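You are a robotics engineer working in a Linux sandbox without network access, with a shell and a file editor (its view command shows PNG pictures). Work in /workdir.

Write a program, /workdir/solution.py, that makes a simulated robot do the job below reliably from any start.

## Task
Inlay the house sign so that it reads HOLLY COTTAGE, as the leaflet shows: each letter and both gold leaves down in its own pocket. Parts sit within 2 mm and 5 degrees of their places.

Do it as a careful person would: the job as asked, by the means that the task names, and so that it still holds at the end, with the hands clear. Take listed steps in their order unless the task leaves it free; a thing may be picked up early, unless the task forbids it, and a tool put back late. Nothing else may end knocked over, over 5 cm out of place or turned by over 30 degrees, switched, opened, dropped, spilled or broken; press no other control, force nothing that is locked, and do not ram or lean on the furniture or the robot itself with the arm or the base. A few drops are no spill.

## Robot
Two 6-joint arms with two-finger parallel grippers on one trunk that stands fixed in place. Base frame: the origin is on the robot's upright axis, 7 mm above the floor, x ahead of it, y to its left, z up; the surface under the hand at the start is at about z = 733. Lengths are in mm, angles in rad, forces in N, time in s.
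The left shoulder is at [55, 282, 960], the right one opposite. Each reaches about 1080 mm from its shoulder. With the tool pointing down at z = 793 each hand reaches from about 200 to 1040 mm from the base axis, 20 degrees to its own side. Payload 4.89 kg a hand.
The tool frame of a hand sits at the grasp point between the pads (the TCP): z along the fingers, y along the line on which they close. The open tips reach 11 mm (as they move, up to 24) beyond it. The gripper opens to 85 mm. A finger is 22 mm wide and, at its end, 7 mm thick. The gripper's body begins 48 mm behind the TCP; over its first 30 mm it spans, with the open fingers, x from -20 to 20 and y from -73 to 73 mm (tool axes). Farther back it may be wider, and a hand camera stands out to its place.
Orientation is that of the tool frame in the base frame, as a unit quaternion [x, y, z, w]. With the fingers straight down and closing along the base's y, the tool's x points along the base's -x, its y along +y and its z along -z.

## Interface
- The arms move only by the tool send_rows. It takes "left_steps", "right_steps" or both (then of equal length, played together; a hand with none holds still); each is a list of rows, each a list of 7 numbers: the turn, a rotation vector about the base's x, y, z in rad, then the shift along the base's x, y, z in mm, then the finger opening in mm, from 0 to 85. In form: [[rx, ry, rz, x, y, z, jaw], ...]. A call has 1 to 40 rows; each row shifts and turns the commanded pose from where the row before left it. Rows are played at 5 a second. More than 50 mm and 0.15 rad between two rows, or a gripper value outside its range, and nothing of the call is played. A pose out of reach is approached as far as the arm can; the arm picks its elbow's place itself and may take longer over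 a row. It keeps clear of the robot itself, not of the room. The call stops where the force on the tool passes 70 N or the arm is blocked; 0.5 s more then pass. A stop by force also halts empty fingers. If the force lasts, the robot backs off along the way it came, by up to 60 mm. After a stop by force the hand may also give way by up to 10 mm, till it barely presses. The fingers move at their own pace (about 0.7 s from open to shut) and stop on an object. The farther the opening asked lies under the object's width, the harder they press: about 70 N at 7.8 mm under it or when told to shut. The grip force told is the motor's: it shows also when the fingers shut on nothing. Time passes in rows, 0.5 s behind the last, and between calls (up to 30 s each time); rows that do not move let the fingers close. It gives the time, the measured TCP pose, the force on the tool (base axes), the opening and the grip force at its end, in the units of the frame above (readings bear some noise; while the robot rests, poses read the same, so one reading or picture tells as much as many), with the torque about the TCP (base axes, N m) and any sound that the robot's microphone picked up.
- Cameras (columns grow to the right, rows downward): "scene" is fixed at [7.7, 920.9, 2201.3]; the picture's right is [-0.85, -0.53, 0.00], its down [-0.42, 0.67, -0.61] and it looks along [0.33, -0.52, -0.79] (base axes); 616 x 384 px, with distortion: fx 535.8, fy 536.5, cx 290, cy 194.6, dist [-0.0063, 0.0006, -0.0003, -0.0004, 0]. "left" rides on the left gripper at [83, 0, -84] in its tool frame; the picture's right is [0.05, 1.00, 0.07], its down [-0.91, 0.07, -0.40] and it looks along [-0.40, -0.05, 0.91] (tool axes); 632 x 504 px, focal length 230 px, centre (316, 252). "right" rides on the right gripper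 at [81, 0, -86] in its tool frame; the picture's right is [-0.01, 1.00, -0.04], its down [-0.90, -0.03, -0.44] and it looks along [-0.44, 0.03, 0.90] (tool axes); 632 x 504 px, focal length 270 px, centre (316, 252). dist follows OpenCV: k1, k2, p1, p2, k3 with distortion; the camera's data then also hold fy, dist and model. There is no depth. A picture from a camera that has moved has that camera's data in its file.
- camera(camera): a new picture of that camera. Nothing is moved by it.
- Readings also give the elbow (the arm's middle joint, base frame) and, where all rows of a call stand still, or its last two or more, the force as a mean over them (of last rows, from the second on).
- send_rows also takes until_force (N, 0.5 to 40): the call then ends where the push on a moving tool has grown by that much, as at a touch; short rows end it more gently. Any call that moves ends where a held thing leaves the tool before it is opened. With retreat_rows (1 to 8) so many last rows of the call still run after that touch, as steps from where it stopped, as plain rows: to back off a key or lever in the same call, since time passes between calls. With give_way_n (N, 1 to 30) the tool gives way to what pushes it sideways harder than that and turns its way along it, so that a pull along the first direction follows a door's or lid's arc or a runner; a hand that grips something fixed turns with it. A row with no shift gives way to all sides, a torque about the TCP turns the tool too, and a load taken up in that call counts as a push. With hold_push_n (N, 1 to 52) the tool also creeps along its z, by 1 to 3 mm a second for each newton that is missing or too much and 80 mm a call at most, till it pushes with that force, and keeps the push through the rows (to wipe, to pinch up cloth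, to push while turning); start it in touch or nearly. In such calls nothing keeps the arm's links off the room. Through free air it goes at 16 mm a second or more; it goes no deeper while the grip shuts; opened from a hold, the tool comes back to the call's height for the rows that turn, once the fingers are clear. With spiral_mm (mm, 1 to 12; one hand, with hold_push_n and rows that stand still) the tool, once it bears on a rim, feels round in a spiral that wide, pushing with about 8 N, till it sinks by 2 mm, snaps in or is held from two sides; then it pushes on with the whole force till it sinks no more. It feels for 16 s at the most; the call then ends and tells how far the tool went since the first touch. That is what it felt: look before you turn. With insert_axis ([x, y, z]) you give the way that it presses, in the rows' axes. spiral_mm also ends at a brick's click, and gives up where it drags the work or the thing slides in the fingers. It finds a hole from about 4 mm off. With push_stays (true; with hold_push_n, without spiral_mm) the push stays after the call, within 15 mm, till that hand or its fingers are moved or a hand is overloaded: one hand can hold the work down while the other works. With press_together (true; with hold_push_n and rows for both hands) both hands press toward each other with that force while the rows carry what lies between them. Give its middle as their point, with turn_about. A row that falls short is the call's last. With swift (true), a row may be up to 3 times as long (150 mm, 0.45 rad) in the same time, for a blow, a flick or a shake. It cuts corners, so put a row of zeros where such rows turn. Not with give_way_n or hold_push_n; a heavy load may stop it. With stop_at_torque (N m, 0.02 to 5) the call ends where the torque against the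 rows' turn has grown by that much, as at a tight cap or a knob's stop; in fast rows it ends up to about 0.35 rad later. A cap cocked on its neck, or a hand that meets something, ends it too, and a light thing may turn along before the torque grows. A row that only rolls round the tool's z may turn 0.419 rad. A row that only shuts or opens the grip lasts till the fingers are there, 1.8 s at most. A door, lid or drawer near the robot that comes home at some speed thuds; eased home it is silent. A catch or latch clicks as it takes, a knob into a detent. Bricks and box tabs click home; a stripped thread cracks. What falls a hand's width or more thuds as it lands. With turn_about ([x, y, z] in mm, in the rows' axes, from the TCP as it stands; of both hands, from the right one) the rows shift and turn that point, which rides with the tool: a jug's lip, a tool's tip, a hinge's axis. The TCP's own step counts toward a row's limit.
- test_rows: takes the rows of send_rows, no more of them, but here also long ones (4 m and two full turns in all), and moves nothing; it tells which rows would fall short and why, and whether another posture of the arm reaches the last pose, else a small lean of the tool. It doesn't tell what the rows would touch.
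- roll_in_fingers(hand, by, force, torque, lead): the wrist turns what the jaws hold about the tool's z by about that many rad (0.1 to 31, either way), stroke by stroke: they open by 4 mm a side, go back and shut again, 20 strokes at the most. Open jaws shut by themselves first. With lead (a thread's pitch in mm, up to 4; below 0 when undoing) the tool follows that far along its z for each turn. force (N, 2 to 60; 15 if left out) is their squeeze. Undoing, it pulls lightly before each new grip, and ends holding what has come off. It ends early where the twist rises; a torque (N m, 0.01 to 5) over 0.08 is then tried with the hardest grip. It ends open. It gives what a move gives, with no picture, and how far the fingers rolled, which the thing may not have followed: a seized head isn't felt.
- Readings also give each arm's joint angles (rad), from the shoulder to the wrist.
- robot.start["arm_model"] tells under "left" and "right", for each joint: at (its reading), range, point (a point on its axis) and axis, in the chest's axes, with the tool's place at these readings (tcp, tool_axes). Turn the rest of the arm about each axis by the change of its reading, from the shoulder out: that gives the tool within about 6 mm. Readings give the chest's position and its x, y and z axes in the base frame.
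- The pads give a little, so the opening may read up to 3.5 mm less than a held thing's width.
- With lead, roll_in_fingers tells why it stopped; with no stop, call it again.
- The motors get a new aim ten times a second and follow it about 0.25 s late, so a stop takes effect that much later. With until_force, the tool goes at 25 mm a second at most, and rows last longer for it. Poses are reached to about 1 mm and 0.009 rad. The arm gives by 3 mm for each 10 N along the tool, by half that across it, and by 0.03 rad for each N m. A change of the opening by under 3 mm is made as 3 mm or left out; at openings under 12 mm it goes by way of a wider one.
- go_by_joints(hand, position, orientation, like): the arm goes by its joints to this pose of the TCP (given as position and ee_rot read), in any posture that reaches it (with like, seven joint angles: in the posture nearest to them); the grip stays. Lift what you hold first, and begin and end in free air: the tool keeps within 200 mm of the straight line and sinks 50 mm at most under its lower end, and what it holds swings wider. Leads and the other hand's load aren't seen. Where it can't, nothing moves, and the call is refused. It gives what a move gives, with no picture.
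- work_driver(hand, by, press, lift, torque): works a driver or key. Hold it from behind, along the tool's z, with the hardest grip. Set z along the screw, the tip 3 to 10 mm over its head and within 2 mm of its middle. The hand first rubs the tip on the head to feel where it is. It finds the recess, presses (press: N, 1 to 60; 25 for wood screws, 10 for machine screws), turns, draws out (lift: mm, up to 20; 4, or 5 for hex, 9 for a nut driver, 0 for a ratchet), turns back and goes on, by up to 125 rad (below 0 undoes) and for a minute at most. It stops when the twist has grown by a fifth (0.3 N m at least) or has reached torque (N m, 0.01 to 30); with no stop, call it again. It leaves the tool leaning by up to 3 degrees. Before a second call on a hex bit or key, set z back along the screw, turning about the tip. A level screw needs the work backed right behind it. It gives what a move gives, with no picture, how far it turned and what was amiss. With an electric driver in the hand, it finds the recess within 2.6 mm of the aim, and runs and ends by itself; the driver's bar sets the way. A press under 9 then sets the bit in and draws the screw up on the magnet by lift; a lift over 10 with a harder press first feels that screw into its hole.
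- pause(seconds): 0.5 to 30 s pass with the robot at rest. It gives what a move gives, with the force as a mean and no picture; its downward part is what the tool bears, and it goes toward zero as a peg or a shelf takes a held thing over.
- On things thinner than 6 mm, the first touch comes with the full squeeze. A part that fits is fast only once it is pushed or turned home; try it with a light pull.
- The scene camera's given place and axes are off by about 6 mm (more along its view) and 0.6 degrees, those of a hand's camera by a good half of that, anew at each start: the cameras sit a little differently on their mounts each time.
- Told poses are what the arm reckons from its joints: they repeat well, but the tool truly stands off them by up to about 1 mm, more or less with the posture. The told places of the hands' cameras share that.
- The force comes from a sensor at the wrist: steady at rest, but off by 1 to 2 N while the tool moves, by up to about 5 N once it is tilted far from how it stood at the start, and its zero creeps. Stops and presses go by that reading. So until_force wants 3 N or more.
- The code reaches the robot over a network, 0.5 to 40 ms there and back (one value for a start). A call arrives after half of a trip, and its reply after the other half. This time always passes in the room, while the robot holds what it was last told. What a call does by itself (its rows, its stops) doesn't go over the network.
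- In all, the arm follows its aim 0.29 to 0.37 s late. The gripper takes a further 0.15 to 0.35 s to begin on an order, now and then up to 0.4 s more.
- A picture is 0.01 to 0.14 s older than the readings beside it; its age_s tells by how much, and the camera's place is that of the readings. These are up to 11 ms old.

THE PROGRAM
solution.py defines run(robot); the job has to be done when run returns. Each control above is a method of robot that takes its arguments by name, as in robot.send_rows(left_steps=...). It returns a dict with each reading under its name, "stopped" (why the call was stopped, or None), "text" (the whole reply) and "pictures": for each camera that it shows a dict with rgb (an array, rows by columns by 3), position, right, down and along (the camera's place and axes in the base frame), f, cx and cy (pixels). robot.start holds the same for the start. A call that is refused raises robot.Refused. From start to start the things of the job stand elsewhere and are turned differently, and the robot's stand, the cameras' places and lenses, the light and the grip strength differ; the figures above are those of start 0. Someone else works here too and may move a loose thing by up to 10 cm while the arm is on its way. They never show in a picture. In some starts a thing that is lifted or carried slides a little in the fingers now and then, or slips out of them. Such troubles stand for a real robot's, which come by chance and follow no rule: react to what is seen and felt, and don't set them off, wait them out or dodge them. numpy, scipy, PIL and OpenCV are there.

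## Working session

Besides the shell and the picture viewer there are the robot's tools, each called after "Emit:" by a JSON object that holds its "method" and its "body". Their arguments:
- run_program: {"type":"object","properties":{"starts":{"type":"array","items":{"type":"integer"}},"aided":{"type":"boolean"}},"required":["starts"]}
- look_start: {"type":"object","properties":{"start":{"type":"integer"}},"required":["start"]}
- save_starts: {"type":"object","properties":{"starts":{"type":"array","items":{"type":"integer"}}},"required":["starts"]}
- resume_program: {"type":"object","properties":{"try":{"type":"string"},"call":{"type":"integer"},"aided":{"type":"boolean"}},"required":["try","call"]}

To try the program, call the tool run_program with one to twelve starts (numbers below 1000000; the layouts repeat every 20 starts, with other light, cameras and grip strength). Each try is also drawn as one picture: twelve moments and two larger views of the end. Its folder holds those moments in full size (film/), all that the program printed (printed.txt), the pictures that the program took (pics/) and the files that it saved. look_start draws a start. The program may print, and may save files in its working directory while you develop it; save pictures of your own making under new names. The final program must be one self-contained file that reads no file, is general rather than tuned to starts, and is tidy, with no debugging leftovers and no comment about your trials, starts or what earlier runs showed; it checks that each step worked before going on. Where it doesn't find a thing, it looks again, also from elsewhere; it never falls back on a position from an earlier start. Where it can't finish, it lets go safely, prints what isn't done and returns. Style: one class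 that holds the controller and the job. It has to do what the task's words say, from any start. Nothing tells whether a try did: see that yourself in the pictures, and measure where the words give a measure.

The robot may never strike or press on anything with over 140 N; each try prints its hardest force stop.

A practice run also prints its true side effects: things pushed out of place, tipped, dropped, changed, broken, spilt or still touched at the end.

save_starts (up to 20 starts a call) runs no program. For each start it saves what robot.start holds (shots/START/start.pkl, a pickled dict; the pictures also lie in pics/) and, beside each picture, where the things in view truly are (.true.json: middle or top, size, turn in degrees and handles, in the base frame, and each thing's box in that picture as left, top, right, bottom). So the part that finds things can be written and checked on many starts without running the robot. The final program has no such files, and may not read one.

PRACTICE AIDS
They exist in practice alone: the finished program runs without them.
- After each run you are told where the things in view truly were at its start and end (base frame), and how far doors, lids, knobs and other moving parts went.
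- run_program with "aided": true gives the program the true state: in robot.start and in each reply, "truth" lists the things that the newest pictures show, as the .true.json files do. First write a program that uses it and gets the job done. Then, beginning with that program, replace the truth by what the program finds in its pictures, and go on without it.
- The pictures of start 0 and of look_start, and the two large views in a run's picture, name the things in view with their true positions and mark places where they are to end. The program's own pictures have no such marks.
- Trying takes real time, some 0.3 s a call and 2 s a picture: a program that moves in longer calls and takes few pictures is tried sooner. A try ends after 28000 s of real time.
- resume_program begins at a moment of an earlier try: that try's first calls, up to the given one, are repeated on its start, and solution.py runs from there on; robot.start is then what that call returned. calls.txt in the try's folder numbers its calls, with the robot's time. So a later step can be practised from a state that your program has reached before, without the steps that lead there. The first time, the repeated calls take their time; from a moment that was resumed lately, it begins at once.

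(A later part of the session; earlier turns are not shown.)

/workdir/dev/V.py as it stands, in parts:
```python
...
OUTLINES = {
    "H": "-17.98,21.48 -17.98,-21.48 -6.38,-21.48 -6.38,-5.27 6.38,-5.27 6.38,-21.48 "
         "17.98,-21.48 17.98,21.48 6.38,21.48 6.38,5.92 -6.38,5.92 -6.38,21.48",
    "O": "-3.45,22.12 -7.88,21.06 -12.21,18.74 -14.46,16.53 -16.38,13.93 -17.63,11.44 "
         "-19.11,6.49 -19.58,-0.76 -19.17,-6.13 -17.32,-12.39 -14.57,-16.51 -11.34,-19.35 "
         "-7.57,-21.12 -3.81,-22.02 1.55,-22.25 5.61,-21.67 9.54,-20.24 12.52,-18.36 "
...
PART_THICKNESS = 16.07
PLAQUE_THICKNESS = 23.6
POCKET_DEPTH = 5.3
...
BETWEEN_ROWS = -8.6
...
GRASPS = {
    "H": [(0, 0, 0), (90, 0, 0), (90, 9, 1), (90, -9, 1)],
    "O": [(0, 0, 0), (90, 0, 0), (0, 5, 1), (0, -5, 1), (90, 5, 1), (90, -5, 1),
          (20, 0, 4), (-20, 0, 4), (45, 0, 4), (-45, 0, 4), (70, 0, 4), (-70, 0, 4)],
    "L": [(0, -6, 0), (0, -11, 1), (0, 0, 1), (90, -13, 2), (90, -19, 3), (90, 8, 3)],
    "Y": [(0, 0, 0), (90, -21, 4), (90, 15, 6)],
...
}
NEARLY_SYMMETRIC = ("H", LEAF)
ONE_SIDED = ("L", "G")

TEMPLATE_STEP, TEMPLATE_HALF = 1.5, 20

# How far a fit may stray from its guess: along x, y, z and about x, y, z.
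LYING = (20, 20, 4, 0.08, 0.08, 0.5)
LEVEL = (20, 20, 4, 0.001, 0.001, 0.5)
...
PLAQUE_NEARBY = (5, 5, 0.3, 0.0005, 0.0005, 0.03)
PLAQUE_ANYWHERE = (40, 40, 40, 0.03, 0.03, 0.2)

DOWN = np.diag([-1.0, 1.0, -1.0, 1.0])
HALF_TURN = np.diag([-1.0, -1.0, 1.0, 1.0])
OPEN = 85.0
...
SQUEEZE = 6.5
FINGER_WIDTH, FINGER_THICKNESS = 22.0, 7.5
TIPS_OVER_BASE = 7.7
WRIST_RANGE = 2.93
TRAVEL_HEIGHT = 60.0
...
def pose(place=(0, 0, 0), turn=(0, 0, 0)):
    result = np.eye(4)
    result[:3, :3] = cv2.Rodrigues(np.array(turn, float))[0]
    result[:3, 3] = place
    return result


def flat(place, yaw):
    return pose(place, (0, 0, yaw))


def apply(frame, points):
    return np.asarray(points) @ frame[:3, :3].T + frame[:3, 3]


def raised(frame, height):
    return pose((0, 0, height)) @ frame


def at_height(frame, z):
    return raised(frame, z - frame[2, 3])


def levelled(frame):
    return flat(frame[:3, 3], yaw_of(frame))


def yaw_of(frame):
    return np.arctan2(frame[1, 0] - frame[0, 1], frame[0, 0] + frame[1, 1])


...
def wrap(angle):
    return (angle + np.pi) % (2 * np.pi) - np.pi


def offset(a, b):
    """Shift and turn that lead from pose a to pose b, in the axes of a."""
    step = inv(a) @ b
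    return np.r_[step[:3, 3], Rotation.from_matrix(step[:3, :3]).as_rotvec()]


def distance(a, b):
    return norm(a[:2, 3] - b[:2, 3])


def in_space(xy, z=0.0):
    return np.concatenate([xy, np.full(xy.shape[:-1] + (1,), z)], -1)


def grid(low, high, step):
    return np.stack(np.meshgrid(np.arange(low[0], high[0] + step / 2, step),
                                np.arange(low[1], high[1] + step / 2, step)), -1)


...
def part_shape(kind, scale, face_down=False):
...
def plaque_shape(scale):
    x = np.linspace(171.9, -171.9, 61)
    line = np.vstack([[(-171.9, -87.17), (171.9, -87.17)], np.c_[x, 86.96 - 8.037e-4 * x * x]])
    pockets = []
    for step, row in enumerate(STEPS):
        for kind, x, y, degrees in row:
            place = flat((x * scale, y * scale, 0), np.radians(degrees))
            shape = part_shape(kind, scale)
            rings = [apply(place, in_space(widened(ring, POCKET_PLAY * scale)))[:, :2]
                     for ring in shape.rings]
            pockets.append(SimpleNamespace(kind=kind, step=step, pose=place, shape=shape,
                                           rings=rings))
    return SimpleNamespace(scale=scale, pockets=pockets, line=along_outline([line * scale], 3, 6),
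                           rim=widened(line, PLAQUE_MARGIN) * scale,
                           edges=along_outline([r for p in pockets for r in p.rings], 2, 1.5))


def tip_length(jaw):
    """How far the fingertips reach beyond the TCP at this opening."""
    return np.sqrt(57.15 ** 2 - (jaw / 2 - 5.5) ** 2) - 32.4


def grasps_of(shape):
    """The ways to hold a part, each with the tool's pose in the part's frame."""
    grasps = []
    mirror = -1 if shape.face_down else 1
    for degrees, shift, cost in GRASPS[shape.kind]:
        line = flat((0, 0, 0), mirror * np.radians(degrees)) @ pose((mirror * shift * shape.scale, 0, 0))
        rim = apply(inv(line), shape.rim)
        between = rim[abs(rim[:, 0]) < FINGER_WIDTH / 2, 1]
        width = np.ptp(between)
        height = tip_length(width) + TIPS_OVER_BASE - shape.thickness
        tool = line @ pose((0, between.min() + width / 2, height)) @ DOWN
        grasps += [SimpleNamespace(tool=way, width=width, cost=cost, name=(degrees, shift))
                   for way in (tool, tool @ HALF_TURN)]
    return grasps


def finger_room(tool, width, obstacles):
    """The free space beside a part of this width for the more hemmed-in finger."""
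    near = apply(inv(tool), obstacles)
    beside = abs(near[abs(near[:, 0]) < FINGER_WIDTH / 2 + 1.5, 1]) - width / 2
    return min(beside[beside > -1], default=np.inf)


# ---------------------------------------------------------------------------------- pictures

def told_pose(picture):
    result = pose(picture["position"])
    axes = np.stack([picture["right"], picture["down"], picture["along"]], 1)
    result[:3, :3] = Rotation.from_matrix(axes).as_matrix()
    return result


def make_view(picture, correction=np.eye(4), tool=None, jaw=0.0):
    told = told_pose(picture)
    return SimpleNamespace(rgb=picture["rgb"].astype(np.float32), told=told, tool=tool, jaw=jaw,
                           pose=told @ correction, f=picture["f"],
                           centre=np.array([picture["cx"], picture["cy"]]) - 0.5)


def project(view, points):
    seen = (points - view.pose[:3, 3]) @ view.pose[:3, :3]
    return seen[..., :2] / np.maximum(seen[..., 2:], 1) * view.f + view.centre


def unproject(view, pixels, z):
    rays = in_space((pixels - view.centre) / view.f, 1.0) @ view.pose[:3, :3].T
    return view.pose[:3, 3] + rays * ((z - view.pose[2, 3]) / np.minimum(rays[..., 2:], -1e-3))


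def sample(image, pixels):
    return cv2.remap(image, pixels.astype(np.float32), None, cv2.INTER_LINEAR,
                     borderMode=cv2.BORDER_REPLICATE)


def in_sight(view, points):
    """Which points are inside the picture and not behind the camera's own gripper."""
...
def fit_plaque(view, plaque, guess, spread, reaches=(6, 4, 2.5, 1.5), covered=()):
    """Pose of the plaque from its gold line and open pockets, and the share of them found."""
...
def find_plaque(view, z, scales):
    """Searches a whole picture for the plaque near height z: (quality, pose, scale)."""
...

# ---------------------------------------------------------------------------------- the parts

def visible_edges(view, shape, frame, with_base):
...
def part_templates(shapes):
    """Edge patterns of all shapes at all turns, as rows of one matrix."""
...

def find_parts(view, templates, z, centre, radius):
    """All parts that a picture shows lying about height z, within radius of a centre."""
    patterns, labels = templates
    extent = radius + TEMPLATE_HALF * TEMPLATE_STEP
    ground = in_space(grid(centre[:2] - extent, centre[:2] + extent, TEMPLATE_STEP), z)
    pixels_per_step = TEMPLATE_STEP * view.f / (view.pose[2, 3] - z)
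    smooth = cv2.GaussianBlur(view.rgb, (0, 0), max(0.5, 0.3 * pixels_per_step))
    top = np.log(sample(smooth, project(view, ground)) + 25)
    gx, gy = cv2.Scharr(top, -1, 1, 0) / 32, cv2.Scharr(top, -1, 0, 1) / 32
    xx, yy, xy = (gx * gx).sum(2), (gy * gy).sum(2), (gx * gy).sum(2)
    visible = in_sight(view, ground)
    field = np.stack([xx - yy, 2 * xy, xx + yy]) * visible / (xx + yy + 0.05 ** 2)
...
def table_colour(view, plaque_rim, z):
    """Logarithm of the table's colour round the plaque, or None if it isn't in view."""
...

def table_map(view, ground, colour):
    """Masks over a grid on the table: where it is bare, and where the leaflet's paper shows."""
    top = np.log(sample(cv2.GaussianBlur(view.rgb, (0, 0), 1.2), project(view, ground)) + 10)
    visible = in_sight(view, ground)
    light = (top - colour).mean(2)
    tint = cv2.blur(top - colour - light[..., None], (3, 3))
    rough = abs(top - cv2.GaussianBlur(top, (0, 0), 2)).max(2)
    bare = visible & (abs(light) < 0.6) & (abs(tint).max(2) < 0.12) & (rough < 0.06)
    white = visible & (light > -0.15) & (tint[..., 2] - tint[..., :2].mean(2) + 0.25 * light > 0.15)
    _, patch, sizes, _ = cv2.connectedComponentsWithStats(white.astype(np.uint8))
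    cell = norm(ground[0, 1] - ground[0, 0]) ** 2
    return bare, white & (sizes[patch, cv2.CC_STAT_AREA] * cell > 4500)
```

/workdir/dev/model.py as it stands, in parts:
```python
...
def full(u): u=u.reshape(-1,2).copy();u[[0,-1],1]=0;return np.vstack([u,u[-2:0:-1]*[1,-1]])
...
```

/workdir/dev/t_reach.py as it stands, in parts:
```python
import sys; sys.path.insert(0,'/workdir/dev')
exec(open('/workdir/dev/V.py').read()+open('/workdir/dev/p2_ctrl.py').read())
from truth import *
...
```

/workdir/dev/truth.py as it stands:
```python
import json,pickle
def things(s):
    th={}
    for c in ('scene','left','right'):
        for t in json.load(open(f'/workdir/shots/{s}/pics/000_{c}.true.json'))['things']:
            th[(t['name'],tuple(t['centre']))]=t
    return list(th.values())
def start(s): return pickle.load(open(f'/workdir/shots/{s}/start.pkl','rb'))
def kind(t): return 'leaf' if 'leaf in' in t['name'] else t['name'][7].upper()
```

```bash
cd /workdir && python3 - <<'EOF'
import re
h=open('dev/p0_head.py').read()
h=h.replace('''NEARLY_SYMMETRIC =''','''# The tool may lean about the closing line, in degrees, to reach a far part.
LEANS = (0, 8, -8, 16, -16, 26, -26)
NEARLY_SYMMETRIC =''')
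h=h.replace('''TEMPLATE_STEP, TEMPLATE_HALF = 1.5, 20
''','''TEMPLATE_STEP, TEMPLATE_HALF = 1.5, 20
CHART_LOW, CHART_HIGH, CHART_STEP = np.array([250, -801]), np.array([1249, 801]), 3.0
ROUGH_TABLE_HEIGHT = 738.0
''')
h=h.replace("PLAQUE_ANYWHERE = (40, 40, 40, 0.03, 0.03, 0.2)","PLAQUE_ANYWHERE = (30, 30, 30, 0.03, 0.03, 0.1)")
h+='''HOVER_HEIGHT = 28.0
'''
open('dev/p0_head.py','w').write(h)

v=open('dev/p1_vision.py').read()
a=v.index('def grasps_of'); b=v.index('# ---------------------------------------------------------------------------------- pictures')
v=v[:a]+'''def grasps_of(shape):
    """The ways to hold a part, each with the tool's pose in the part's frame."""
    grasps = []
    mirror = -1 if shape.face_down else 1
    for degrees, shift, cost in GRASPS[shape.kind]:
        line = flat((0, 0, 0), mirror * np.radians(degrees))
        line = line @ pose((mirror * shift * shape.scale, 0, 0))
        rim = apply(inv(line), shape.rim)
        between = rim[abs(rim[:, 0]) < FINGER_WIDTH / 2, 1]
        width = np.ptp(between)
        tips = line @ pose((0, between.min() + width / 2, TIPS_OVER_BASE - shape.thickness))
        for lean in np.radians(LEANS):
            corner = FINGER_WIDTH / 2 * abs(np.sin(lean))
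            tool = tips @ pose((0, 0, corner), (0, lean, 0)) @ pose((0, 0, tip_length(width)))
            grasps += [SimpleNamespace(tool=tool @ way, tips=tips, width=width, sides=degrees,
                                       cost=cost + 18 * abs(lean))
                       for way in (DOWN, DOWN @ HALF_TURN)]
    return grasps


def finger_room(place, grasp, obstacles):
    """The play that the more hemmed-in finger has beside a part at this place."""
    near = apply(inv(place @ grasp.tips), obstacles)
    in_line = (abs(near[:, 0]) < FINGER_WIDTH / 2 + 1.5) & (near[:, 2] > -1.5)
    beside = abs(near[in_line, 1]) - grasp.width / 2
    return np.min(beside[beside > -1], initial=np.inf) - FINGER_THICKNESS


'''+v[b:]
open('dev/p1_vision.py','w').write(v)
EOF
cat > dev/p2_ctrl.py <<'EOF'


class SignInlayer:
    """Drives both arms and does the job."""

    def __init__(self, robot):
        self.robot = robot
        self.state = robot.start
        self.hands = [self.describe_hand("left", 1), self.describe_hand("right", -1)]
        self.plaque = self.plaque_pose = self.templates = None
        self.filled = []
        self.parts = []
        self.setbacks = []
        self.ground = grid(CHART_LOW, CHART_HIGH, CHART_STEP)
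        self.bare = np.zeros(self.ground.shape[:2], bool)
        self.paper_votes = np.zeros(self.bare.shape, int)
        self.leaflet_gaps = np.full(self.bare.shape, 500, np.float32)

    def describe_hand(self, name, side):
        base = np.add(self.state["chest position"], self.state["arm_model"][name]["point"][0])
        hand = SimpleNamespace(name=name, side=side, base=base, jaw=OPEN, parked=False,
                               correction=np.eye(4), level=None)
        hand.aim = self.tool(hand)
        hand.mount = inv(hand.aim) @ told_pose(self.state["pictures"][name])
        return hand

    # ------------------------------------------------------------------------------ the arms

    def tool(self, hand):
        turn = Rotation.from_quat(self.state[hand.name + "_ee_rot"]).as_rotvec()
        return pose(self.state[hand.name + "_position"], turn)

    def width(self, hand):
        return self.state[hand.name + "_width"]

    def holds(self, hand):
        return self.width(hand) > hand.jaw + SQUEEZE / 2

    @staticmethod
    def reach_left(hand, tool):
        """By how much the arm could stretch beyond this pose of the tool."""
        x, y, z = apply(tool, (0, 0, -242)) - hand.base
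        out = np.sqrt(max(0, x * x + y * y - 133.5 ** 2))
        return 812 - np.hypot(out - 100 * abs(tool[2, 2]), z)

    @staticmethod
    def heading(hand, place):
        """Direction of the arm's plane; with the tool at this yaw the wrist is in mid-range."""
        x, y = place[:2] - hand.base[:2]
        return np.arctan2(y, x) + hand.side * np.arcsin(min(1, 133.5 / np.hypot(x, y)))

    def wrist(self, hand, tool):
        return wrap(yaw_of(tool @ DOWN) - self.heading(hand, tool[:3, 3]))

    def send(self, hand, rows, **options):
        """Plays rows; tells whether the tool arrived where they lead."""
        rows = [[float(value) for value in row] for row in rows]
        self.state = self.robot.send_rows(**{hand.name + "_steps": rows}, **options)
        hand.jaw, hand.parked = rows[-1][6], False
        for row in rows:
            place = hand.aim[:3, 3]
            hand.aim = pose(place + row[3:6], row[:3]) @ pose(-place) @ hand.aim
        lag = offset(hand.aim, self.tool(hand))
        arrived = not self.state["stopped"] and norm(lag[:3]) < 4 and norm(lag[3:]) < 0.03
        if not arrived and not options: dbg('  NOT ARRIVED', hand.name, lag, self.state["stopped"], self.tool(hand)[:3, 3])  #DBG
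        if not arrived or "hold_push_n" in options:
            hand.aim = self.tool(hand)
        return arrived

    def poses_between(self, hand, start, end, pace):
        """Steps of a straight move that turns the wrist the way its range allows."""
        ends = []
        for tool in (start, end):
            yaw = self.heading(hand, tool[:3, 3]) + self.wrist(hand, tool)
            ends.append(np.r_[tool[:3, 3], yaw, offset(flat((0, 0, 0), yaw) @ DOWN, tool)[3:]])
        change = ends[1] - ends[0]
        count = max(norm(change[:3]) / pace, (abs(change[3]) + norm(change[4:])) / 0.14, 1)
        return [flat(step[:3], step[3]) @ DOWN @ pose(turn=step[4:])
                for step in np.linspace(*ends, int(np.ceil(count)) + 1)[1:]]

    def path(self, hand, targets, pace=45):
        return [tool for start, end in zip([hand.aim, *targets], targets)
                for tool in self.poses_between(hand, start, end, pace)]

    def move(self, hand, *targets, jaw=None, pace=45, rest=0, **options):
        """Moves the tool through these poses; tells whether it arrived."""
        jaw = hand.jaw if jaw is None else jaw
        path = self.path(hand, targets, pace)
        rows = [[*Rotation.from_matrix(after[:3, :3] @ before[:3, :3].T).as_rotvec(),
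                 *(after - before)[:3, 3], jaw] for before, after in zip([hand.aim] + path, path)]
        rows += [[0] * 6 + [jaw]] * rest
        return all(self.send(hand, rows[first:first + 40], **options)
                   for first in range(0, len(rows), 40))

    def travel(self, hand, target, jaw=None):
        """Moves the tool over everything on the table, and round the leaflet, to a pose."""
        height = self.plaque_pose[2, 3] + TRAVEL_HEIGHT
        up, over = (at_height(tool, max(height, tool[2, 3])) for tool in (hand.aim, target))
        routes = [[up, over]] + [[up, pose((-back, 0, 0)) @ tool, over]
                                 for back in (70, 140, 210) for tool in (up, over)
                                 if tool[0, 3] - back > 400]
        gaps = [min(self.leaflet_gap(hand, tool) for tool in self.path(hand, route))
                for route in routes]
        route = next(route for route, gap in zip(routes, gaps) if gap >= min(20, max(gaps) - 10))
        if len(route) > 2: dbg('  detour', np.round(gaps))  #DBG
        return self.move(hand, *route, target, jaw=jaw, rest=2)

    def set_jaw(self, hand, jaw):
        self.send(hand, [[0] * 6 + [jaw]] * 3)

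    def park(self, hand):
        if not hand.parked:
            place = hand.base + (300, 130 * hand.side, 40)
            lift = np.clip(place[2] - 80 - hand.aim[2, 3], 0, 90)
            back = pose((min(0, 600 - hand.aim[0, 3]), 0, lift)) @ hand.aim
            self.move(hand, raised(hand.aim, lift), back, flat(place, 0) @ DOWN)
            hand.parked = True

    def use(self, hand):
        """Makes way for this hand and takes the plaque's height as this arm reckons it."""
        for other in self.hands:
            if other is not hand:
                self.park(other)
        if hand.level is not None:
            self.plaque_pose = at_height(self.plaque_pose, hand.level)

    # ------------------------------------------------------------------------------ the cameras

    def look(self, hand):
        picture = self.robot.camera(camera=hand.name)["pictures"][hand.name]
        tool = told_pose(picture) @ inv(hand.mount)
        return keep(self, hand, make_view(picture, hand.correction, tool, self.width(hand)))  #DBG
        return make_view(picture, hand.correction, tool, self.width(hand))

    def viewpoint(self, hand, target, height, yaw):
        """A safe pose within reach that puts the camera about this high over a target."""
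        ahead = hand.mount[0, 3] - 0.14 * height
        place = target + (ahead * np.cos(yaw), ahead * np.sin(yaw), height + hand.mount[2, 3])
        inward = (hand.base[:2] - place[:2]) / norm(hand.base[:2] - place[:2])
        place[:2] += inward * max(0, 20 - self.reach_left(hand, flat(place, yaw) @ DOWN))
        tools = [flat(place - (back, 0, 0), yaw) @ DOWN for back in range(0, 100, 15)]
        return max(tools, key=lambda tool: min(10, self.leaflet_gap(hand, tool)))

    def look_at(self, hand, target, height, turn=0.0):
        self.use(hand)
        yaw = self.heading(hand, target) + turn
        self.travel(hand, self.viewpoint(hand, target, height, yaw), OPEN)
        return self.look(hand)

    def nearer_hand(self, place):
        return min(self.hands, key=lambda hand: norm(place[:2] - hand.base[:2]))

    # ------------------------------------------------------------------------------ the plaque

    def overviews(self):
        """Pictures of the whole table, first those at hand and then from other places."""
        for hand in self.hands:
            yield make_view(self.robot.start["pictures"][hand.name], tool=hand.aim, jaw=OPEN)
        for aside in (50, 300):
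            for hand in self.hands:
                self.use(hand)
                place = (600, aside * hand.side, ROUGH_TABLE_HEIGHT + 330)
                self.move(hand, flat(place, 0) @ DOWN, rest=2)
                yield self.look(hand)

    def locate_plaque(self):
        z = ROUGH_TABLE_HEIGHT + PLAQUE_THICKNESS
        for view in self.overviews():
            quality, frame, scale = find_plaque(view, z, np.arange(0.85, 1.11, 0.05))
            dbg('plaque', quality, frame[:3, 3], scale)  #DBG
            if quality > 0.65:
                eye = view.pose[2, 3]
                self.plaque = plaque_shape(scale * (eye - z) / (eye - frame[2, 3]))
                middle = unproject(view, project(view, frame[:3, 3]), z)
                self.plaque_pose = flat(middle, yaw_of(frame))
                return self.chart(view)
        raise RuntimeError("the plaque was not found")

    def sight_plaque(self, hand, height, turn):
        """Looks at the plaque: the camera's told pose and the plaque's pose in it, or None."""
        view = self.look_at(hand, self.plaque_pose[:3, 3], height, turn)
        frame, quality = fit_plaque(view, self.plaque, self.plaque_pose, PLAQUE_ANYWHERE,
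                                    (14, 9, 6, 4, 2.5, 1.5))
        if quality < 0.6:
            frame = find_plaque(view, self.plaque_pose[2, 3], [self.plaque.scale])[1]
        frame, quality = fit_plaque(view, self.plaque, frame, PLAQUE_ANYWHERE, (2.5, 1.5, 1.5))
        if quality < 0.6:
            return None
        self.plaque_pose = levelled(frame)
        self.chart(view)
        return view.told, inv(view.pose) @ frame

    def touch_plaque(self, hand):
        """Feels the height of the plaque's top between the two rows of pockets."""
        tools = [self.plaque_pose @ pose((x, BETWEEN_ROWS * self.plaque.scale, tip_length(0))) @ way
                 for x in (0, -60, 60, -120, 120) for way in (DOWN, DOWN @ HALF_TURN)]
        tool = min(tools, key=lambda tool: round(self.strain(hand, tool), 0))
        self.travel(hand, raised(tool, 22), jaw=0)
        self.move(hand, raised(tool, -22), pace=2, until_force=4)
        level = self.tool(hand)[2, 3] - tip_length(0) if self.state["stopped"] else None
        self.move(hand, raised(hand.aim, TRAVEL_HEIGHT))
        return level

    def calibrate(self, hand):
        """Finds how the hand's camera sits, and the plaque's size, from pictures and a touch."""
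        for _ in range(4):
            sightings = [self.sight_plaque(hand, height, turn)
                         for height, turn in ((310, 0), (190, 1.8), (170, 0), (190, -1.8))]
            if sightings.count(None) > 1:
                continue
            _, self.plaque_pose, _, misfit = adjust_camera(sightings, self.plaque_pose)
            dbg('calib0', misfit, self.plaque_pose[:3, 3])  #DBG
            level = self.touch_plaque(hand) if misfit < 4 else None
            if level is None:
                continue
            sightings.append(self.sight_plaque(hand, 270, -0.9))
            correction, frame, growth, misfit = adjust_camera(sightings, self.plaque_pose, level)
            dbg('calib', hand.name, offset(np.eye(4), correction), frame[:3, 3], self.plaque.scale * growth, misfit)  #DBG
            if misfit < 4:
                hand.correction, hand.level = correction, level
                self.plaque, self.plaque_pose = plaque_shape(self.plaque.scale * growth), frame
                return
        raise RuntimeError(f"the {hand.name} camera could not be calibrated on the plaque")

    def track_plaque(self, view, held=()):
        """Follows small shifts of the plaque; tells whether the picture shows it there."""
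        frame, quality = fit_plaque(view, self.plaque, self.plaque_pose, PLAQUE_NEARBY,
                                    covered=[*self.inlaid(), *self.parts, *held])
        dbg('  plaque', fmt(offset(self.plaque_pose, frame)), quality)  #DBG
        if quality > 0.6:
            self.plaque_pose = at_height(levelled(frame), self.plaque_pose[2, 3])
        return quality > 0.6

    def review_plaque(self, hand):
        """Finds the plaque again from above, wherever it has been moved, and gives the picture."""
        self.use(hand)
        middle = self.plaque_pose[:3, 3]
        for height, turn in ((230, 0), (300, 1.2), (340, -1.2)):
            yaw = self.heading(hand, middle) + turn
            self.travel(hand, self.viewpoint(hand, middle, height, yaw))
            view = self.look(hand)
            if self.track_plaque(view):
                return view
            quality, frame, _ = find_plaque(view, middle[2], [self.plaque.scale])
            if quality > 0.25:
                self.plaque_pose = at_height(levelled(frame), middle[2])
                if self.track_plaque(view):
                    return view
        raise RuntimeError("the plaque was not found again")

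    def seat(self, pocket):
        """Pose of a part that is down in this pocket."""
        height = (PART_THICKNESS - POCKET_DEPTH) * self.plaque.scale
        return raised(self.plaque_pose @ pocket.pose, height)

    def inlaid(self):
        return [SimpleNamespace(shape=pocket.shape, pose=self.seat(pocket))
                for pocket in self.plaque.pockets if pocket.filled]

    def plaque_rim(self):
        return apply(self.plaque_pose, in_space(self.plaque.rim))[:, :2]

    def plaque_gap(self, place):
        """Distance from the plaque's rim, below zero over the plaque."""
        return -cv2.pointPolygonTest(self.plaque_rim().astype(np.float32), tuple(place[:2]), True)

    # ------------------------------------------------------------------------------ the table

    def table_height(self):
        return self.plaque_pose[2, 3] - PLAQUE_THICKNESS * self.plaque.scale

    def chart(self, view):
        """Notes where a picture shows bare table and where the leaflet."""
        colour = table_colour(view, self.plaque_rim(), self.table_height())
        if colour is None:
            return
        ground = in_space(self.ground, self.table_height())
        visible, bare, paper = table_map(view, ground, colour)
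        near = visible & (norm(ground - view.pose[:3, 3], axis=-1) < 480)
        self.bare[near] = bare[near]
        self.paper_votes += visible * np.where(paper, 1, -1)
        leaflet = self.paper_votes > 0
        self.leaflet_gaps = np.minimum(500, room_within(~leaflet) - room_within(leaflet))

    def leaflet_gap(self, hand, tool):
        """How far fingers and camera keep from the leaflet, which leans away from the robot."""
        points = np.array([tool[:3, 3], (tool @ hand.mount)[:3, 3]])
        return sample(self.leaflet_gaps, (points[None, :, :2] - CHART_LOW) / CHART_STEP).min() - 35

    def is_loose_part(self, fit):
        """Tells a loose part from a pocket, an inlaid part and print on the leaflet."""
        view = fit.views[0]
        if any(distance(fit.pose, part.pose) < 8 and fit.kind == part.shape.kind
               and fit.pose[2, 3] < part.pose[2, 3] + 8 for part in self.inlaid()):
            return False
        behind = unproject(view, project(view, fit.pose[:3, 3]), self.plaque_pose[2, 3])
        return self.plaque_gap(behind) > -5 or fit.pose[2, 3] > self.plaque_pose[2, 3] + 7

    def scan(self, view, centre, radius):
        """Adds the parts that a picture shows round a point, and about as high, to those known."""
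        found = [fit for fit in find_parts(view, self.templates, centre, radius)
                 if self.is_loose_part(fit)]
        dbg('  scan', len(VIEWS) - 1, ' '.join(f"{f.kind}{'~' * f.shape.face_down}({f.pose[0, 3]:.0f},{f.pose[1, 3]:.0f},{f.pose[2, 3] - self.table_height():.0f}|{f.quality:.2f})" for f in found))  #DBG
        self.parts = found + [part for part in self.parts
                              if all(distance(part.pose, fit.pose) > 22 for fit in found)]
        return found

    def survey(self, hand, place):
        """Looks for parts on the table round a place."""
        place = in_space(place[:2], self.table_height() + PART_THICKNESS * self.plaque.scale + 3)
        view = self.look_at(hand, place, 240)
        self.chart(view)
        return self.scan(view, place, 210)
EOF
python3 - <<'EOF'
v=open('/workdir/dev/p1_vision.py').read()
v=v.replace('''                                           rings=rings))''','''                                           rings=rings, filled=False))''')
v=v.replace('''def find_parts(view, templates, z, centre, radius):
    """All parts that a picture shows lying about height z, within radius of a centre."""
    patterns, labels = templates
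''','''def find_parts(view, templates, centre, radius):
    """All parts that a picture shows within a radius of a point and about as high."""
    patterns, labels = templates
    z = centre[2]
''')
v=v.replace('''# ---------------------------------------------------------------------------------- the parts
''','''def adjust_camera(sightings, guess, level=None):
    """Makes sightings of the plaque agree with each other and with its felt height.

    Gives the correction of the camera's told pose, the plaque's pose, the factor on its size,
    and the misfit that is left, as a multiple of the usual scatter.
    """
    def misses(x):
        rows = [x[:6] / (3, 3, 6, 0.007, 0.007, 0.007), [(x[8] - (level or x[8])) / 0.05]]
        for told, seen in filter(None, sightings):
            resized = pose(seen[:3, 3] * (x[10] - 1)) @ seen
            rows.append(offset(flat(x[6:9], x[9]), told @ pose(x[:3], x[3:6]) @ resized)
                        / (0.2, 0.2, 0.2, 0.001, 0.001, 0.001))
        return np.concatenate(rows)

    fit = least_squares(misses, np.r_[np.zeros(6), guess[:3, 3], yaw_of(guess), 1], x_scale="jac")
    x = fit.x
    return pose(x[:3], x[3:6]), flat(x[6:9], x[9]), x[10], np.sqrt(np.mean(fit.fun ** 2))


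# ---------------------------------------------------------------------------------- the parts
''')
a=v.index('def table_map')
v=v[:a]+'''def table_map(view, ground, colour):
    """Masks over a grid on the table: what is in view, what is bare, what the leaflet covers."""
    top = np.log(sample(cv2.GaussianBlur(view.rgb, (0, 0), 1.2), project(view, ground)) + 10)
    visible = in_sight(view, ground)
    light = (top - colour).mean(2)
    tint = cv2.blur(top - colour - light[..., None], (3, 3))
    rough = abs(top - cv2.GaussianBlur(top, (0, 0), 2)).max(2)
    bare = visible & (abs(light) < 0.6) & (abs(tint).max(2) < 0.12) & (rough < 0.06)
    white = visible & (light > -0.15) & (tint[..., 2] - tint[..., :2].mean(2) + light / 4 > 0.15)
    _, patches, sizes, _ = cv2.connectedComponentsWithStats(white.astype(np.uint8))
    paper = np.zeros(white.shape, np.uint8)
    for patch in 1 + np.flatnonzero(sizes[1:, cv2.CC_STAT_AREA] * CHART_STEP ** 2 > 4500):
        hull = cv2.convexHull(cv2.findNonZero((patches == patch).astype(np.uint8)))
        cv2.fillConvexPoly(paper, hull, 1)
    return visible, bare & (paper == 0), paper > 0


def room_within(mask):
    """Distance of each cell of the chart from the nearest cell outside a mask."""
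    return CHART_STEP * np.minimum(cv2.distanceTransform(mask.astype(np.uint8), cv2.DIST_L2, 5), 999)
'''
open('/workdir/dev/p1_vision.py','w').write(v)
c=open('/workdir/dev/p2_ctrl.py').read().replace("        self.filled = []\n","")
open('/workdir/dev/p2_ctrl.py','w').write(c)
EOF
cat > dev/dbg.py <<'EOF'


import pickle, time, traceback
np.set_printoptions(suppress=True, linewidth=200, precision=2)
VIEWS = []
LOG = []
JOB = []
def fmt(o): return str(np.r_[o[:3], np.degrees(o[3:])].round(2))
def dbg(*a):
    t = JOB[0].state['time_s'] if JOB else 0
    LOG.append(f'{t:5.0f} ' + ' '.join(f'{x:.2f}' if isinstance(x, (float, np.floating)) else str(x) for x in a))
def keep(job, hand, view):
    d = dict(vars(view)); d['rgb'] = None; d['hand'] = hand.name; d['plaque_pose'] = job.plaque_pose; d['scale'] = job.plaque and job.plaque.scale
    d['t'] = job.state['time_s']; d['filled'] = job.plaque and [p.filled for p in job.plaque.pockets]
    VIEWS.append(d); view.n = len(VIEWS) - 1
    return view
def run(robot):
    job = SignInlayer(robot); JOB[:] = [job]; t0 = time.time(); c0 = time.process_time()
    try:
        job.work()
    except Exception:
        dbg('CRASH', traceback.format_exc()); print(traceback.format_exc())
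    finally:
        open('log.txt', 'w').write('\n'.join(LOG) + '\n')
        pickle.dump(dict(views=VIEWS, bare=np.packbits(job.bare), votes=job.paper_votes.astype(np.int8), plaque_pose=job.plaque_pose, scale=job.plaque and job.plaque.scale), open('log.pkl', 'wb'))
        print('sim', job.state['time_s'], 'real', round(time.time() - t0), 'cpu', round(time.process_time() - c0), 'pics', len(VIEWS))
EOF
cat > dev/p3_job.py <<'EOF'

    def strain(self, hand, tool):
        """How awkward a pose is for an arm; infinite if it can't work there."""
        reach = min(self.reach_left(hand, raised(tool, lift)) for lift in (0, TRAVEL_HEIGHT))
        wrist = abs(self.wrist(hand, tool))
        if reach < 8 or wrist > WRIST_RANGE:
            return np.inf
        return (max(0, 40 - reach) / 15 + max(0, wrist - 2.5) + wrist / 20
                + max(0, 20 - self.leaflet_gap(hand, tool)) / 12)

    def work(self):
        self.locate_plaque()
        for hand in self.hands:
            self.calibrate(hand)
            shapes = [part_shape(kind, self.plaque.scale) for kind in OUTLINES]
            self.templates = part_templates(shapes)
            for ahead, aside in ((-170, 310), (90, 310)):
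                self.survey(hand, self.plaque_pose[:3, 3] + (ahead, aside * hand.side, 0))
        dbg(''.join(sorted(p.kind[0] for p in self.parts)))
        print(''.join(sorted(p.kind[0] for p in self.parts)))
EOF
cat > dev/mk.sh <<'EOF'
#!/bin/sh
# mk.sh        -> debug build ;  mk.sh final -> clean build
cd /workdir
cat dev/p0_head.py dev/p1_vision.py dev/p2_ctrl.py dev/p3_job.py dev/dbg.py > dev/V.py
if [ "$1" = final ]; then cat dev/p0_head.py dev/p1_vision.py dev/p2_ctrl.py dev/p3_job.py | grep -v '#DBG' > solution.py; else cp dev/V.py solution.py; fi
python3 -c "import ast;ast.parse(open('/workdir/solution.py').read())"
EOF
sh dev/mk.sh; df -h /workdir | tail -1; du -sh runs/*
```

```text
/dev/vda        252G  1.8G   80G   3% /
9.2M	runs/002_start0
101M	runs/003_start0
5.5M	runs/005_start0
64M	runs/006_start2
```

Emit:
{"method": "run_program", "body": {"starts": [1,6,8,14], "aided": true}}

```text
start 1: the program ran to its end; ended at 83 s after 36 calls; force stops 0; side effects: none; picture: runs/007_start1/film.png
truly, at the start (base frame, mm): house sign plaque middle [701.0, -45.0, 743.0], turned -1.0 degrees; letter h inlay middle [737.0, 300.0, 745.0], turned -59.0 degrees; letter o inlay middle [831.0, 172.0, 745.0], turned 88.0 degrees; letter l inlay middle [761.0, 259.0, 745.0], turned 77.0 degrees; letter l inlay middle [731.0, -317.0, 745.0], turned -103.0 degrees; letter y inlay middle [470.0, -327.0, 739.0], turned -177.0 degrees; letter c inlay middle [594.0, -303.0, 745.0], turned -55.0 degrees; letter o inlay middle [579.0, 166.0, 739.0], turned 108.0 degrees; letter t inlay middle [751.0, -279.0, 745.0], turned -82.0 degrees; letter t inlay middle [648.0, -378.0, 745.0], turned -11.0 degrees; letter a inlay middle [684.0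, 261.0, 745.0], turned -51.0 degrees; letter g inlay middle [766.0, 191.0, 745.0], turned -169.0 degrees; letter e inlay middle [702.0, -270.0, 748.0], turned 1.0 degrees; holly leaf inlay middle [831.0, 279.0, 745.0], turned -179.0 degrees; holly leaf inlay middle [781.0, -336.0, 745.0], turned 124.0 degrees; second letter board middle [695.0, -355.0, 738.0], turned -81.0 degrees
truly, at the end (base frame, mm): house sign plaque middle [701.0, -45.0, 743.0], turned -1.0 degrees; letter h inlay middle [737.0, 300.0, 745.0], turned -59.0 degrees; letter o inlay middle [831.0, 172.0, 745.0], turned 88.0 degrees; letter l inlay middle [761.0, 259.0, 745.0], turned 77.0 degrees; letter l inlay middle [731.0, -317.0, 745.0], turned -103.0 degrees; letter t inlay middle [751.0, -279.0, 745.0], turned -82.0 degrees; letter a inlay middle [684.0, 261.0, 745.0], turned -51.0 degrees; letter g inlay middle [766.0, 191.0, 745.0], turned -169.0 degrees; letter e inlay middle [702.0, -270.0, 748.0], turned 1.0 degrees; holly leaf inlay middle [831.0, 279.0, 745.0], turned -179.0 degrees; holly leaf inlay middle [781.0, -336.0, 745.0], turned 124.0 degrees; second letter board middle [695.0, -355.0, 738.0], turned -81.0 degrees; house sign leaflet middle [1011.0, -48.0, 855.0], turned -96.0 degrees
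ACEGHLLLLOOTTYll
sim 83.0 real 72 cpu 6 pics 14

start 6: the program ran to its end; ended at 82 s after 36 calls; force stops 0; side effects: none; picture: runs/007_start6/film.png
truly, at the start (base frame, mm): house sign plaque middle [722.0, -177.0, 756.0], turned -178.0 degrees; letter h inlay middle [622.0, 205.0, 753.0], turned 150.0 degrees; letter o inlay middle [663.0, -486.0, 759.0], turned -88.0 degrees; letter l inlay middle [720.0, -466.0, 759.0], turned 105.0 degrees; letter l inlay middle [684.0, -376.0, 759.0], turned -168.0 degrees; letter y inlay middle [851.0, 84.0, 759.0], turned 15.0 degrees; letter c inlay middle [613.0, -409.0, 759.0], turned -175.0 degrees; letter o inlay middle [644.0, 78.0, 753.0], turned 177.0 degrees; letter t inlay middle [762.0, 133.0, 759.0], turned -103.0 degrees; letter t inlay middle [791.0, -436.0, 759.0], turned 157.0 degrees; letter a inlay middle [908.0, 61.0, 759.0], turned 64.0 degrees; letter g inlay middle [502.0, -457.0, 753.0], turned -72.0 degrees; letter e inlay middle [856.0, 172.0, 759.0], turned 30.0 degrees; holly leaf inlay middle [927.0, 154.0, 759.0], turned 171.0 degrees; holly leaf inlay middle [798.0, -506.0, 759.0], turned 97.0 degrees; second letter board middle [705.0, -454.0, 752.0], turned -84.0 degrees
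truly, at the end (base frame, mm): house sign plaque middle [722.0, -177.0, 756.0], turned -178.0 degrees; letter h inlay middle [622.0, 205.0, 753.0], turned 150.0 degrees; letter o inlay middle [663.0, -486.0, 759.0], turned -88.0 degrees; letter l inlay middle [720.0, -466.0, 759.0], turned 105.0 degrees; letter l inlay middle [684.0, -376.0, 759.0], turned -168.0 degrees; letter y inlay middle [851.0, 84.0, 759.0], turned 15.0 degrees; letter c inlay middle [613.0, -409.0, 759.0], turned -175.0 degrees; letter o inlay middle [644.0, 78.0, 753.0], turned 177.0 degrees; letter t inlay middle [762.0, 133.0, 759.0], turned -103.0 degrees; letter t inlay middle [791.0, -436.0, 759.0], turned 157.0 degrees; letter a inlay middle [908.0, 61.0, 759.0], turned 64.0 degrees; letter g inlay middle [502.0, -457.0, 753.0], turned -72.0 degrees; letter e inlay middle [856.0, 172.0, 759.0], turned 30.0 degrees; holly leaf inlay middle [927.0, 154.0, 759.0], turned 171.0 degrees; holly leaf inlay middle [798.0, -506.0, 759.0], turned 97.0 degrees; second letter board middle [705.0, -454.0, 752.0], turned -84.0 degrees
ACEGHLLLLOOTTTYll
sim 81.6 real 73 cpu 6 pics 14

start 8: the program ran to its end; ended at 83 s after 36 calls; force stops 0; side effects: none; picture: runs/007_start8/film.png
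truly, at the start (base frame, mm): house sign plaque middle [752.0, -108.0, 752.0], turned -177.0 degrees; letter h inlay middle [578.0, 215.0, 748.0], turned 142.0 degrees; letter o inlay middle [904.0, -260.0, 754.0], turned -29.0 degrees; letter l inlay middle [718.0, 377.0, 754.0], turned 63.0 degrees; letter l inlay middle [815.0, -435.0, 754.0], turned -100.0 degrees; letter y inlay middle [676.0, -391.0, 748.0], turned 116.0 degrees; letter c inlay middle [673.0, 286.0, 754.0], turned -142.0 degrees; letter o inlay middle [517.0, 322.0, 748.0], turned 127.0 degrees; letter t inlay middle [817.0, 304.0, 754.0], turned 74.0 degrees; letter t inlay middle [730.0, 236.0, 754.0], turned 111.0 degrees; letter a inlay middle [786.0, -368.0, 754.0], turned -75.0 degrees; letter g inlay middle [691.0, -299.0, 748.0], turned 111.0 degrees; letter e inlay middle [826.0, -294.0, 754.0], turned 102.0 degrees; holly leaf inlay middle [785.0, 408.0, 754.0], turned 168.0 degrees; holly leaf inlay middle [984.0, -377.0, 748.0], turned 106.0 degrees; first letter board middle [741.0, 302.0, 747.0], turned -73.0 degrees
truly, at the end (base frame, mm): house sign plaque middle [752.0, -108.0, 752.0], turned -177.0 degrees; letter h inlay middle [578.0, 215.0, 748.0], turned 142.0 degrees; letter o inlay middle [904.0, -260.0, 754.0], turned -29.0 degrees; letter l inlay middle [718.0, 377.0, 754.0], turned 63.0 degrees; letter l inlay middle [815.0, -435.0, 754.0], turned -100.0 degrees; letter y inlay middle [676.0, -391.0, 748.0], turned 116.0 degrees; letter c inlay middle [673.0, 286.0, 754.0], turned -142.0 degrees; letter o inlay middle [517.0, 322.0, 748.0], turned 127.0 degrees; letter t inlay middle [817.0, 304.0, 754.0], turned 74.0 degrees; letter t inlay middle [730.0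, 236.0, 754.0], turned 111.0 degrees; letter a inlay middle [786.0, -368.0, 754.0], turned -75.0 degrees; letter g inlay middle [691.0, -299.0, 748.0], turned 111.0 degrees; letter e inlay middle [826.0, -294.0, 754.0], turned 102.0 degrees; holly leaf inlay middle [785.0, 408.0, 754.0], turned 168.0 degrees; holly leaf inlay middle [984.0, -377.0, 748.0], turned 106.0 degrees; second letter board middle [842.0, -342.0, 747.0], turned -90.0 degrees
ACEGHLLLLLOOTYl
sim 82.6 real 76 cpu 6 pics 14

start 14: the program ran to its end; ended at 79 s after 36 calls; force stops 0; side effects: none; picture: runs/007_start14/film.png
truly, at the start (base frame, mm): house sign plaque middle [743.0, -214.0, 753.0], turned -107.0 degrees; letter h inlay middle [690.0, 146.0, 756.0], turned 157.0 degrees; letter o inlay middle [841.0, 9.0, 756.0], turned 168.0 degrees; letter l inlay middle [760.0, 92.0, 756.0], turned -106.0 degrees; letter l inlay middle [593.0, -524.0, 756.0], turned -17.0 degrees; letter y inlay middle [712.0, 203.0, 756.0], turned -112.0 degrees; letter c inlay middle [600.0, -419.0, 756.0], turned 46.0 degrees; letter o inlay middle [621.0, 226.0, 750.0], turned 98.0 degrees; letter t inlay middle [712.0, -507.0, 756.0], turned 162.0 degrees; letter t inlay middle [443.0, -402.0, 750.0], turned 56.0 degrees; letter a inlay middle [531.0, -548.0, 756.0], turned -35.0 degrees; letter g inlay middle [518.0, -347.0, 750.0], turned 38.0 degrees; letter e inlay middle [779.0, 167.0, 756.0], turned 139.0 degrees; holly leaf inlay middle [810.0, 74.0, 756.0], turned -161.0 degrees; holly leaf inlay middle [683.0, -583.0, 756.0], turned 23.0 degrees; second letter board middle [623.0, -513.0, 748.0], turned -108.0 degrees
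truly, at the end (base frame, mm): house sign plaque middle [743.0, -214.0, 753.0], turned -107.0 degrees; letter o inlay middle [841.0, 9.0, 756.0], turned 168.0 degrees; letter l inlay middle [760.0, 92.0, 756.0], turned -106.0 degrees; letter l inlay middle [593.0, -524.0, 756.0], turned -17.0 degrees; letter y inlay middle [712.0, 203.0, 756.0], turned -112.0 degrees; letter c inlay middle [600.0, -419.0, 756.0], turned 46.0 degrees; letter o inlay middle [621.0, 226.0, 750.0], turned 98.0 degrees; letter t inlay middle [712.0, -507.0, 756.0], turned 162.0 degrees; letter t inlay middle [443.0, -402.0, 750.0], turned 56.0 degrees; letter a inlay middle [531.0, -548.0, 756.0], turned -35.0 degrees; letter g inlay middle [518.0, -347.0, 750.0], turned 38.0 degrees; letter e inlay middle [779.0, 167.0, 756.0], turned 139.0 degrees; holly leaf inlay middle [810.0, 74.0, 756.0], turned -161.0 degrees; holly leaf inlay middle [683.0, -583.0, 756.0], turned 23.0 degrees; house sign leaflet middle [962.0, -269.0, 878.0], turned -105.0 degrees; second letter board middle [623.0, -513.0, 748.0], turned -108.0 degrees
AACEHLLLLOOTYll
sim 78.5 real 69 cpu 7 pics 14
```

```bash
cd /workdir && cat runs/007_start8/log.txt runs/007_start14/log.txt; ls runs/007_start8/pics; cat > dev/L.py <<'EOF'
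import sys,glob,pickle,json; sys.path.insert(0,'/workdir/dev')
from V import *
from truth import *
def load(run):
    d=pickle.load(open(f'/workdir/runs/{run}/log.pkl','rb'))
    files=sorted([f for f in glob.glob(f'/workdir/runs/{run}/pics/*.png') if not f.split('/')[-1].startswith('000')],key=lambda f:int(f.split('/')[-1].split('_')[0]))
    d['files']=files
    def view(i):
        v=SimpleNamespace(**d['views'][i])
        if 'jpg' in d['views'][i]: v.rgb=cv2.imdecode(v.jpg,1).astype(np.float32)
        else: v.rgb=cv2.imread(files[i-len(d['views'])  if i>=0 else i])[...,::-1].astype(np.float32)
        return v
    d['view']=view
    return SimpleNamespace(**d)
def draw(img,v,shape,P,col=(0,255,0),k=1,o=(0,0)):
    for r in shape.rings:
        p=(project(v,apply(P,in_space(r)))-o+.5)*k-.5
        cv2.polylines(img,[np.round(p*16).astype(np.int32)],True,col,1,cv2.LINE_AA,4)
def save(name,img): cv2.imwrite('/workdir/out/'+name,np.clip(img,0,255).astype(np.uint8)[...,::-1])
def sheet(tiles,n):
    tiles=tiles+[np.zeros_like(tiles[0])]*(-len(tiles)%n)
    return np.vstack([np.hstack(tiles[i:i+n]) for i in range(0,len(tiles),n)])
EOF
cat > dev/t_sv.py <<'EOF'
from L import *
tiles=[]
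for run,ids in (('007_start8',(5,6,12,13)),('007_start14',(6,12))):
    R=load(run); T=part_templates([part_shape(k,R.scale) for k in OUTLINES])
    for i in ids:
        v=R.view(i); P=v.plaque_pose; side=1 if v.hand=='left' else -1
        c=P[:3,3]+((-170 if i in(5,12) else 90),310*side,-4.5)
        img=v.rgb.copy().astype(np.uint8)
        for f in find_parts(v,T,c,210):
            draw(img,v,f.shape,f.pose); p=project(v,f.pose[:3,3]).astype(int)
            cv2.putText(img,f'{f.quality:.2f}/{f.match:.2f}',(p[0]-25,p[1]-24),0,.38,(0,255,255))
        tiles.append(img)
save('a.png',sheet(tiles,3))
EOF
cd dev && python3 t_sv.py
```

```text
    0 plaque 0.80 [ 753.29 -100.21  764.  ] 0.90
   21 calib0 0.55 [ 751.79 -107.91  761.23]
   34 calib left [ 0.7  -0.83 -2.77  0.   -0.    0.  ] [ 751.8  -107.91  762.22] 0.92 0.55
   37   scan 5 O(517,323,14|0.98) H(578,215,14|0.99) C(672,286,21|0.96) T(731,236,19|0.98) L(711,363,19|0.74)
   41   scan 6 T(817,303,23|0.98) L(733,229,19|0.75)
   63 calib0 0.70 [ 751.85 -108.37  760.13]
   76 calib right [-1.16  1.68 -0.74 -0.    0.    0.  ] [ 751.84 -108.34  761.82] 0.92 0.72
   79   scan 12 G(691,-299,13|0.94) Y(675,-391,17|0.96) L(784,-369,18|0.72) L(448,-490,18|0.68) L(461,-524,18|0.62)
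   83   scan 13 E(826,-294,21|0.97) O(903,-261,21|0.91) A(786,-369,22|0.92) L(815,-436,21|0.90) leaf(983,-378,16|0.90)
   83 ACEGHLLLLLOOTYl
    0 plaque 0.80 [ 741.43 -208.46  769.98] 0.95
   19 calib0 1.00 [ 743.66 -213.78  763.04]
   30 calib left [-0.81  0.65 -0.3   0.   -0.   -0.  ] [ 743.66 -213.76  764.32] 0.97 0.96
   34   scan 5 L(764,92,19|0.98) Y(714,203,21|0.99) O(622,226,15|0.92) H(692,146,20|0.92)
   37   scan 6 E(779,168,21|1.00) O(841,9,22|0.97) leaf(811,75,21|0.98) L(760,93,20|0.97)
   60 calib0 0.56 [ 743.38 -214.6   766.93]
   71 calib right [-1.6  -2.26  0.69 -0.   -0.    0.  ] [ 743.36 -214.62  764.52] 0.97 0.66
   75   scan 12 C(600,-419,21|0.97) L(593,-525,21|0.99) A(532,-549,21|0.98) T(712,-508,21|0.98) leaf(683,-584,21|0.98) A(511,-534,19|0.73) L(734,-467,19|0.69)
   78   scan 13 L(976,-484,19|0.62)
   78 AACEHLLLLOOTYll
000_left.json
000_left.png
000_right.json
000_right.png
000_scene.json
000_scene.png
004_left.json
004_left.png
006_left.json
006_left.png
009_left.json
009_left.png
011_left.json
011_left.png
018_left.json
018_left.png
020_left.json
020_left.png
023_left.json
023_left.png
027_right.json
027_right.png
030_right.json
030_right.png
032_right.json
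032_right.png
035_right.json
035_right.png
041_right.json
041_right.png
044_right.json
044_right.png
046_right.json
046_right.png
```

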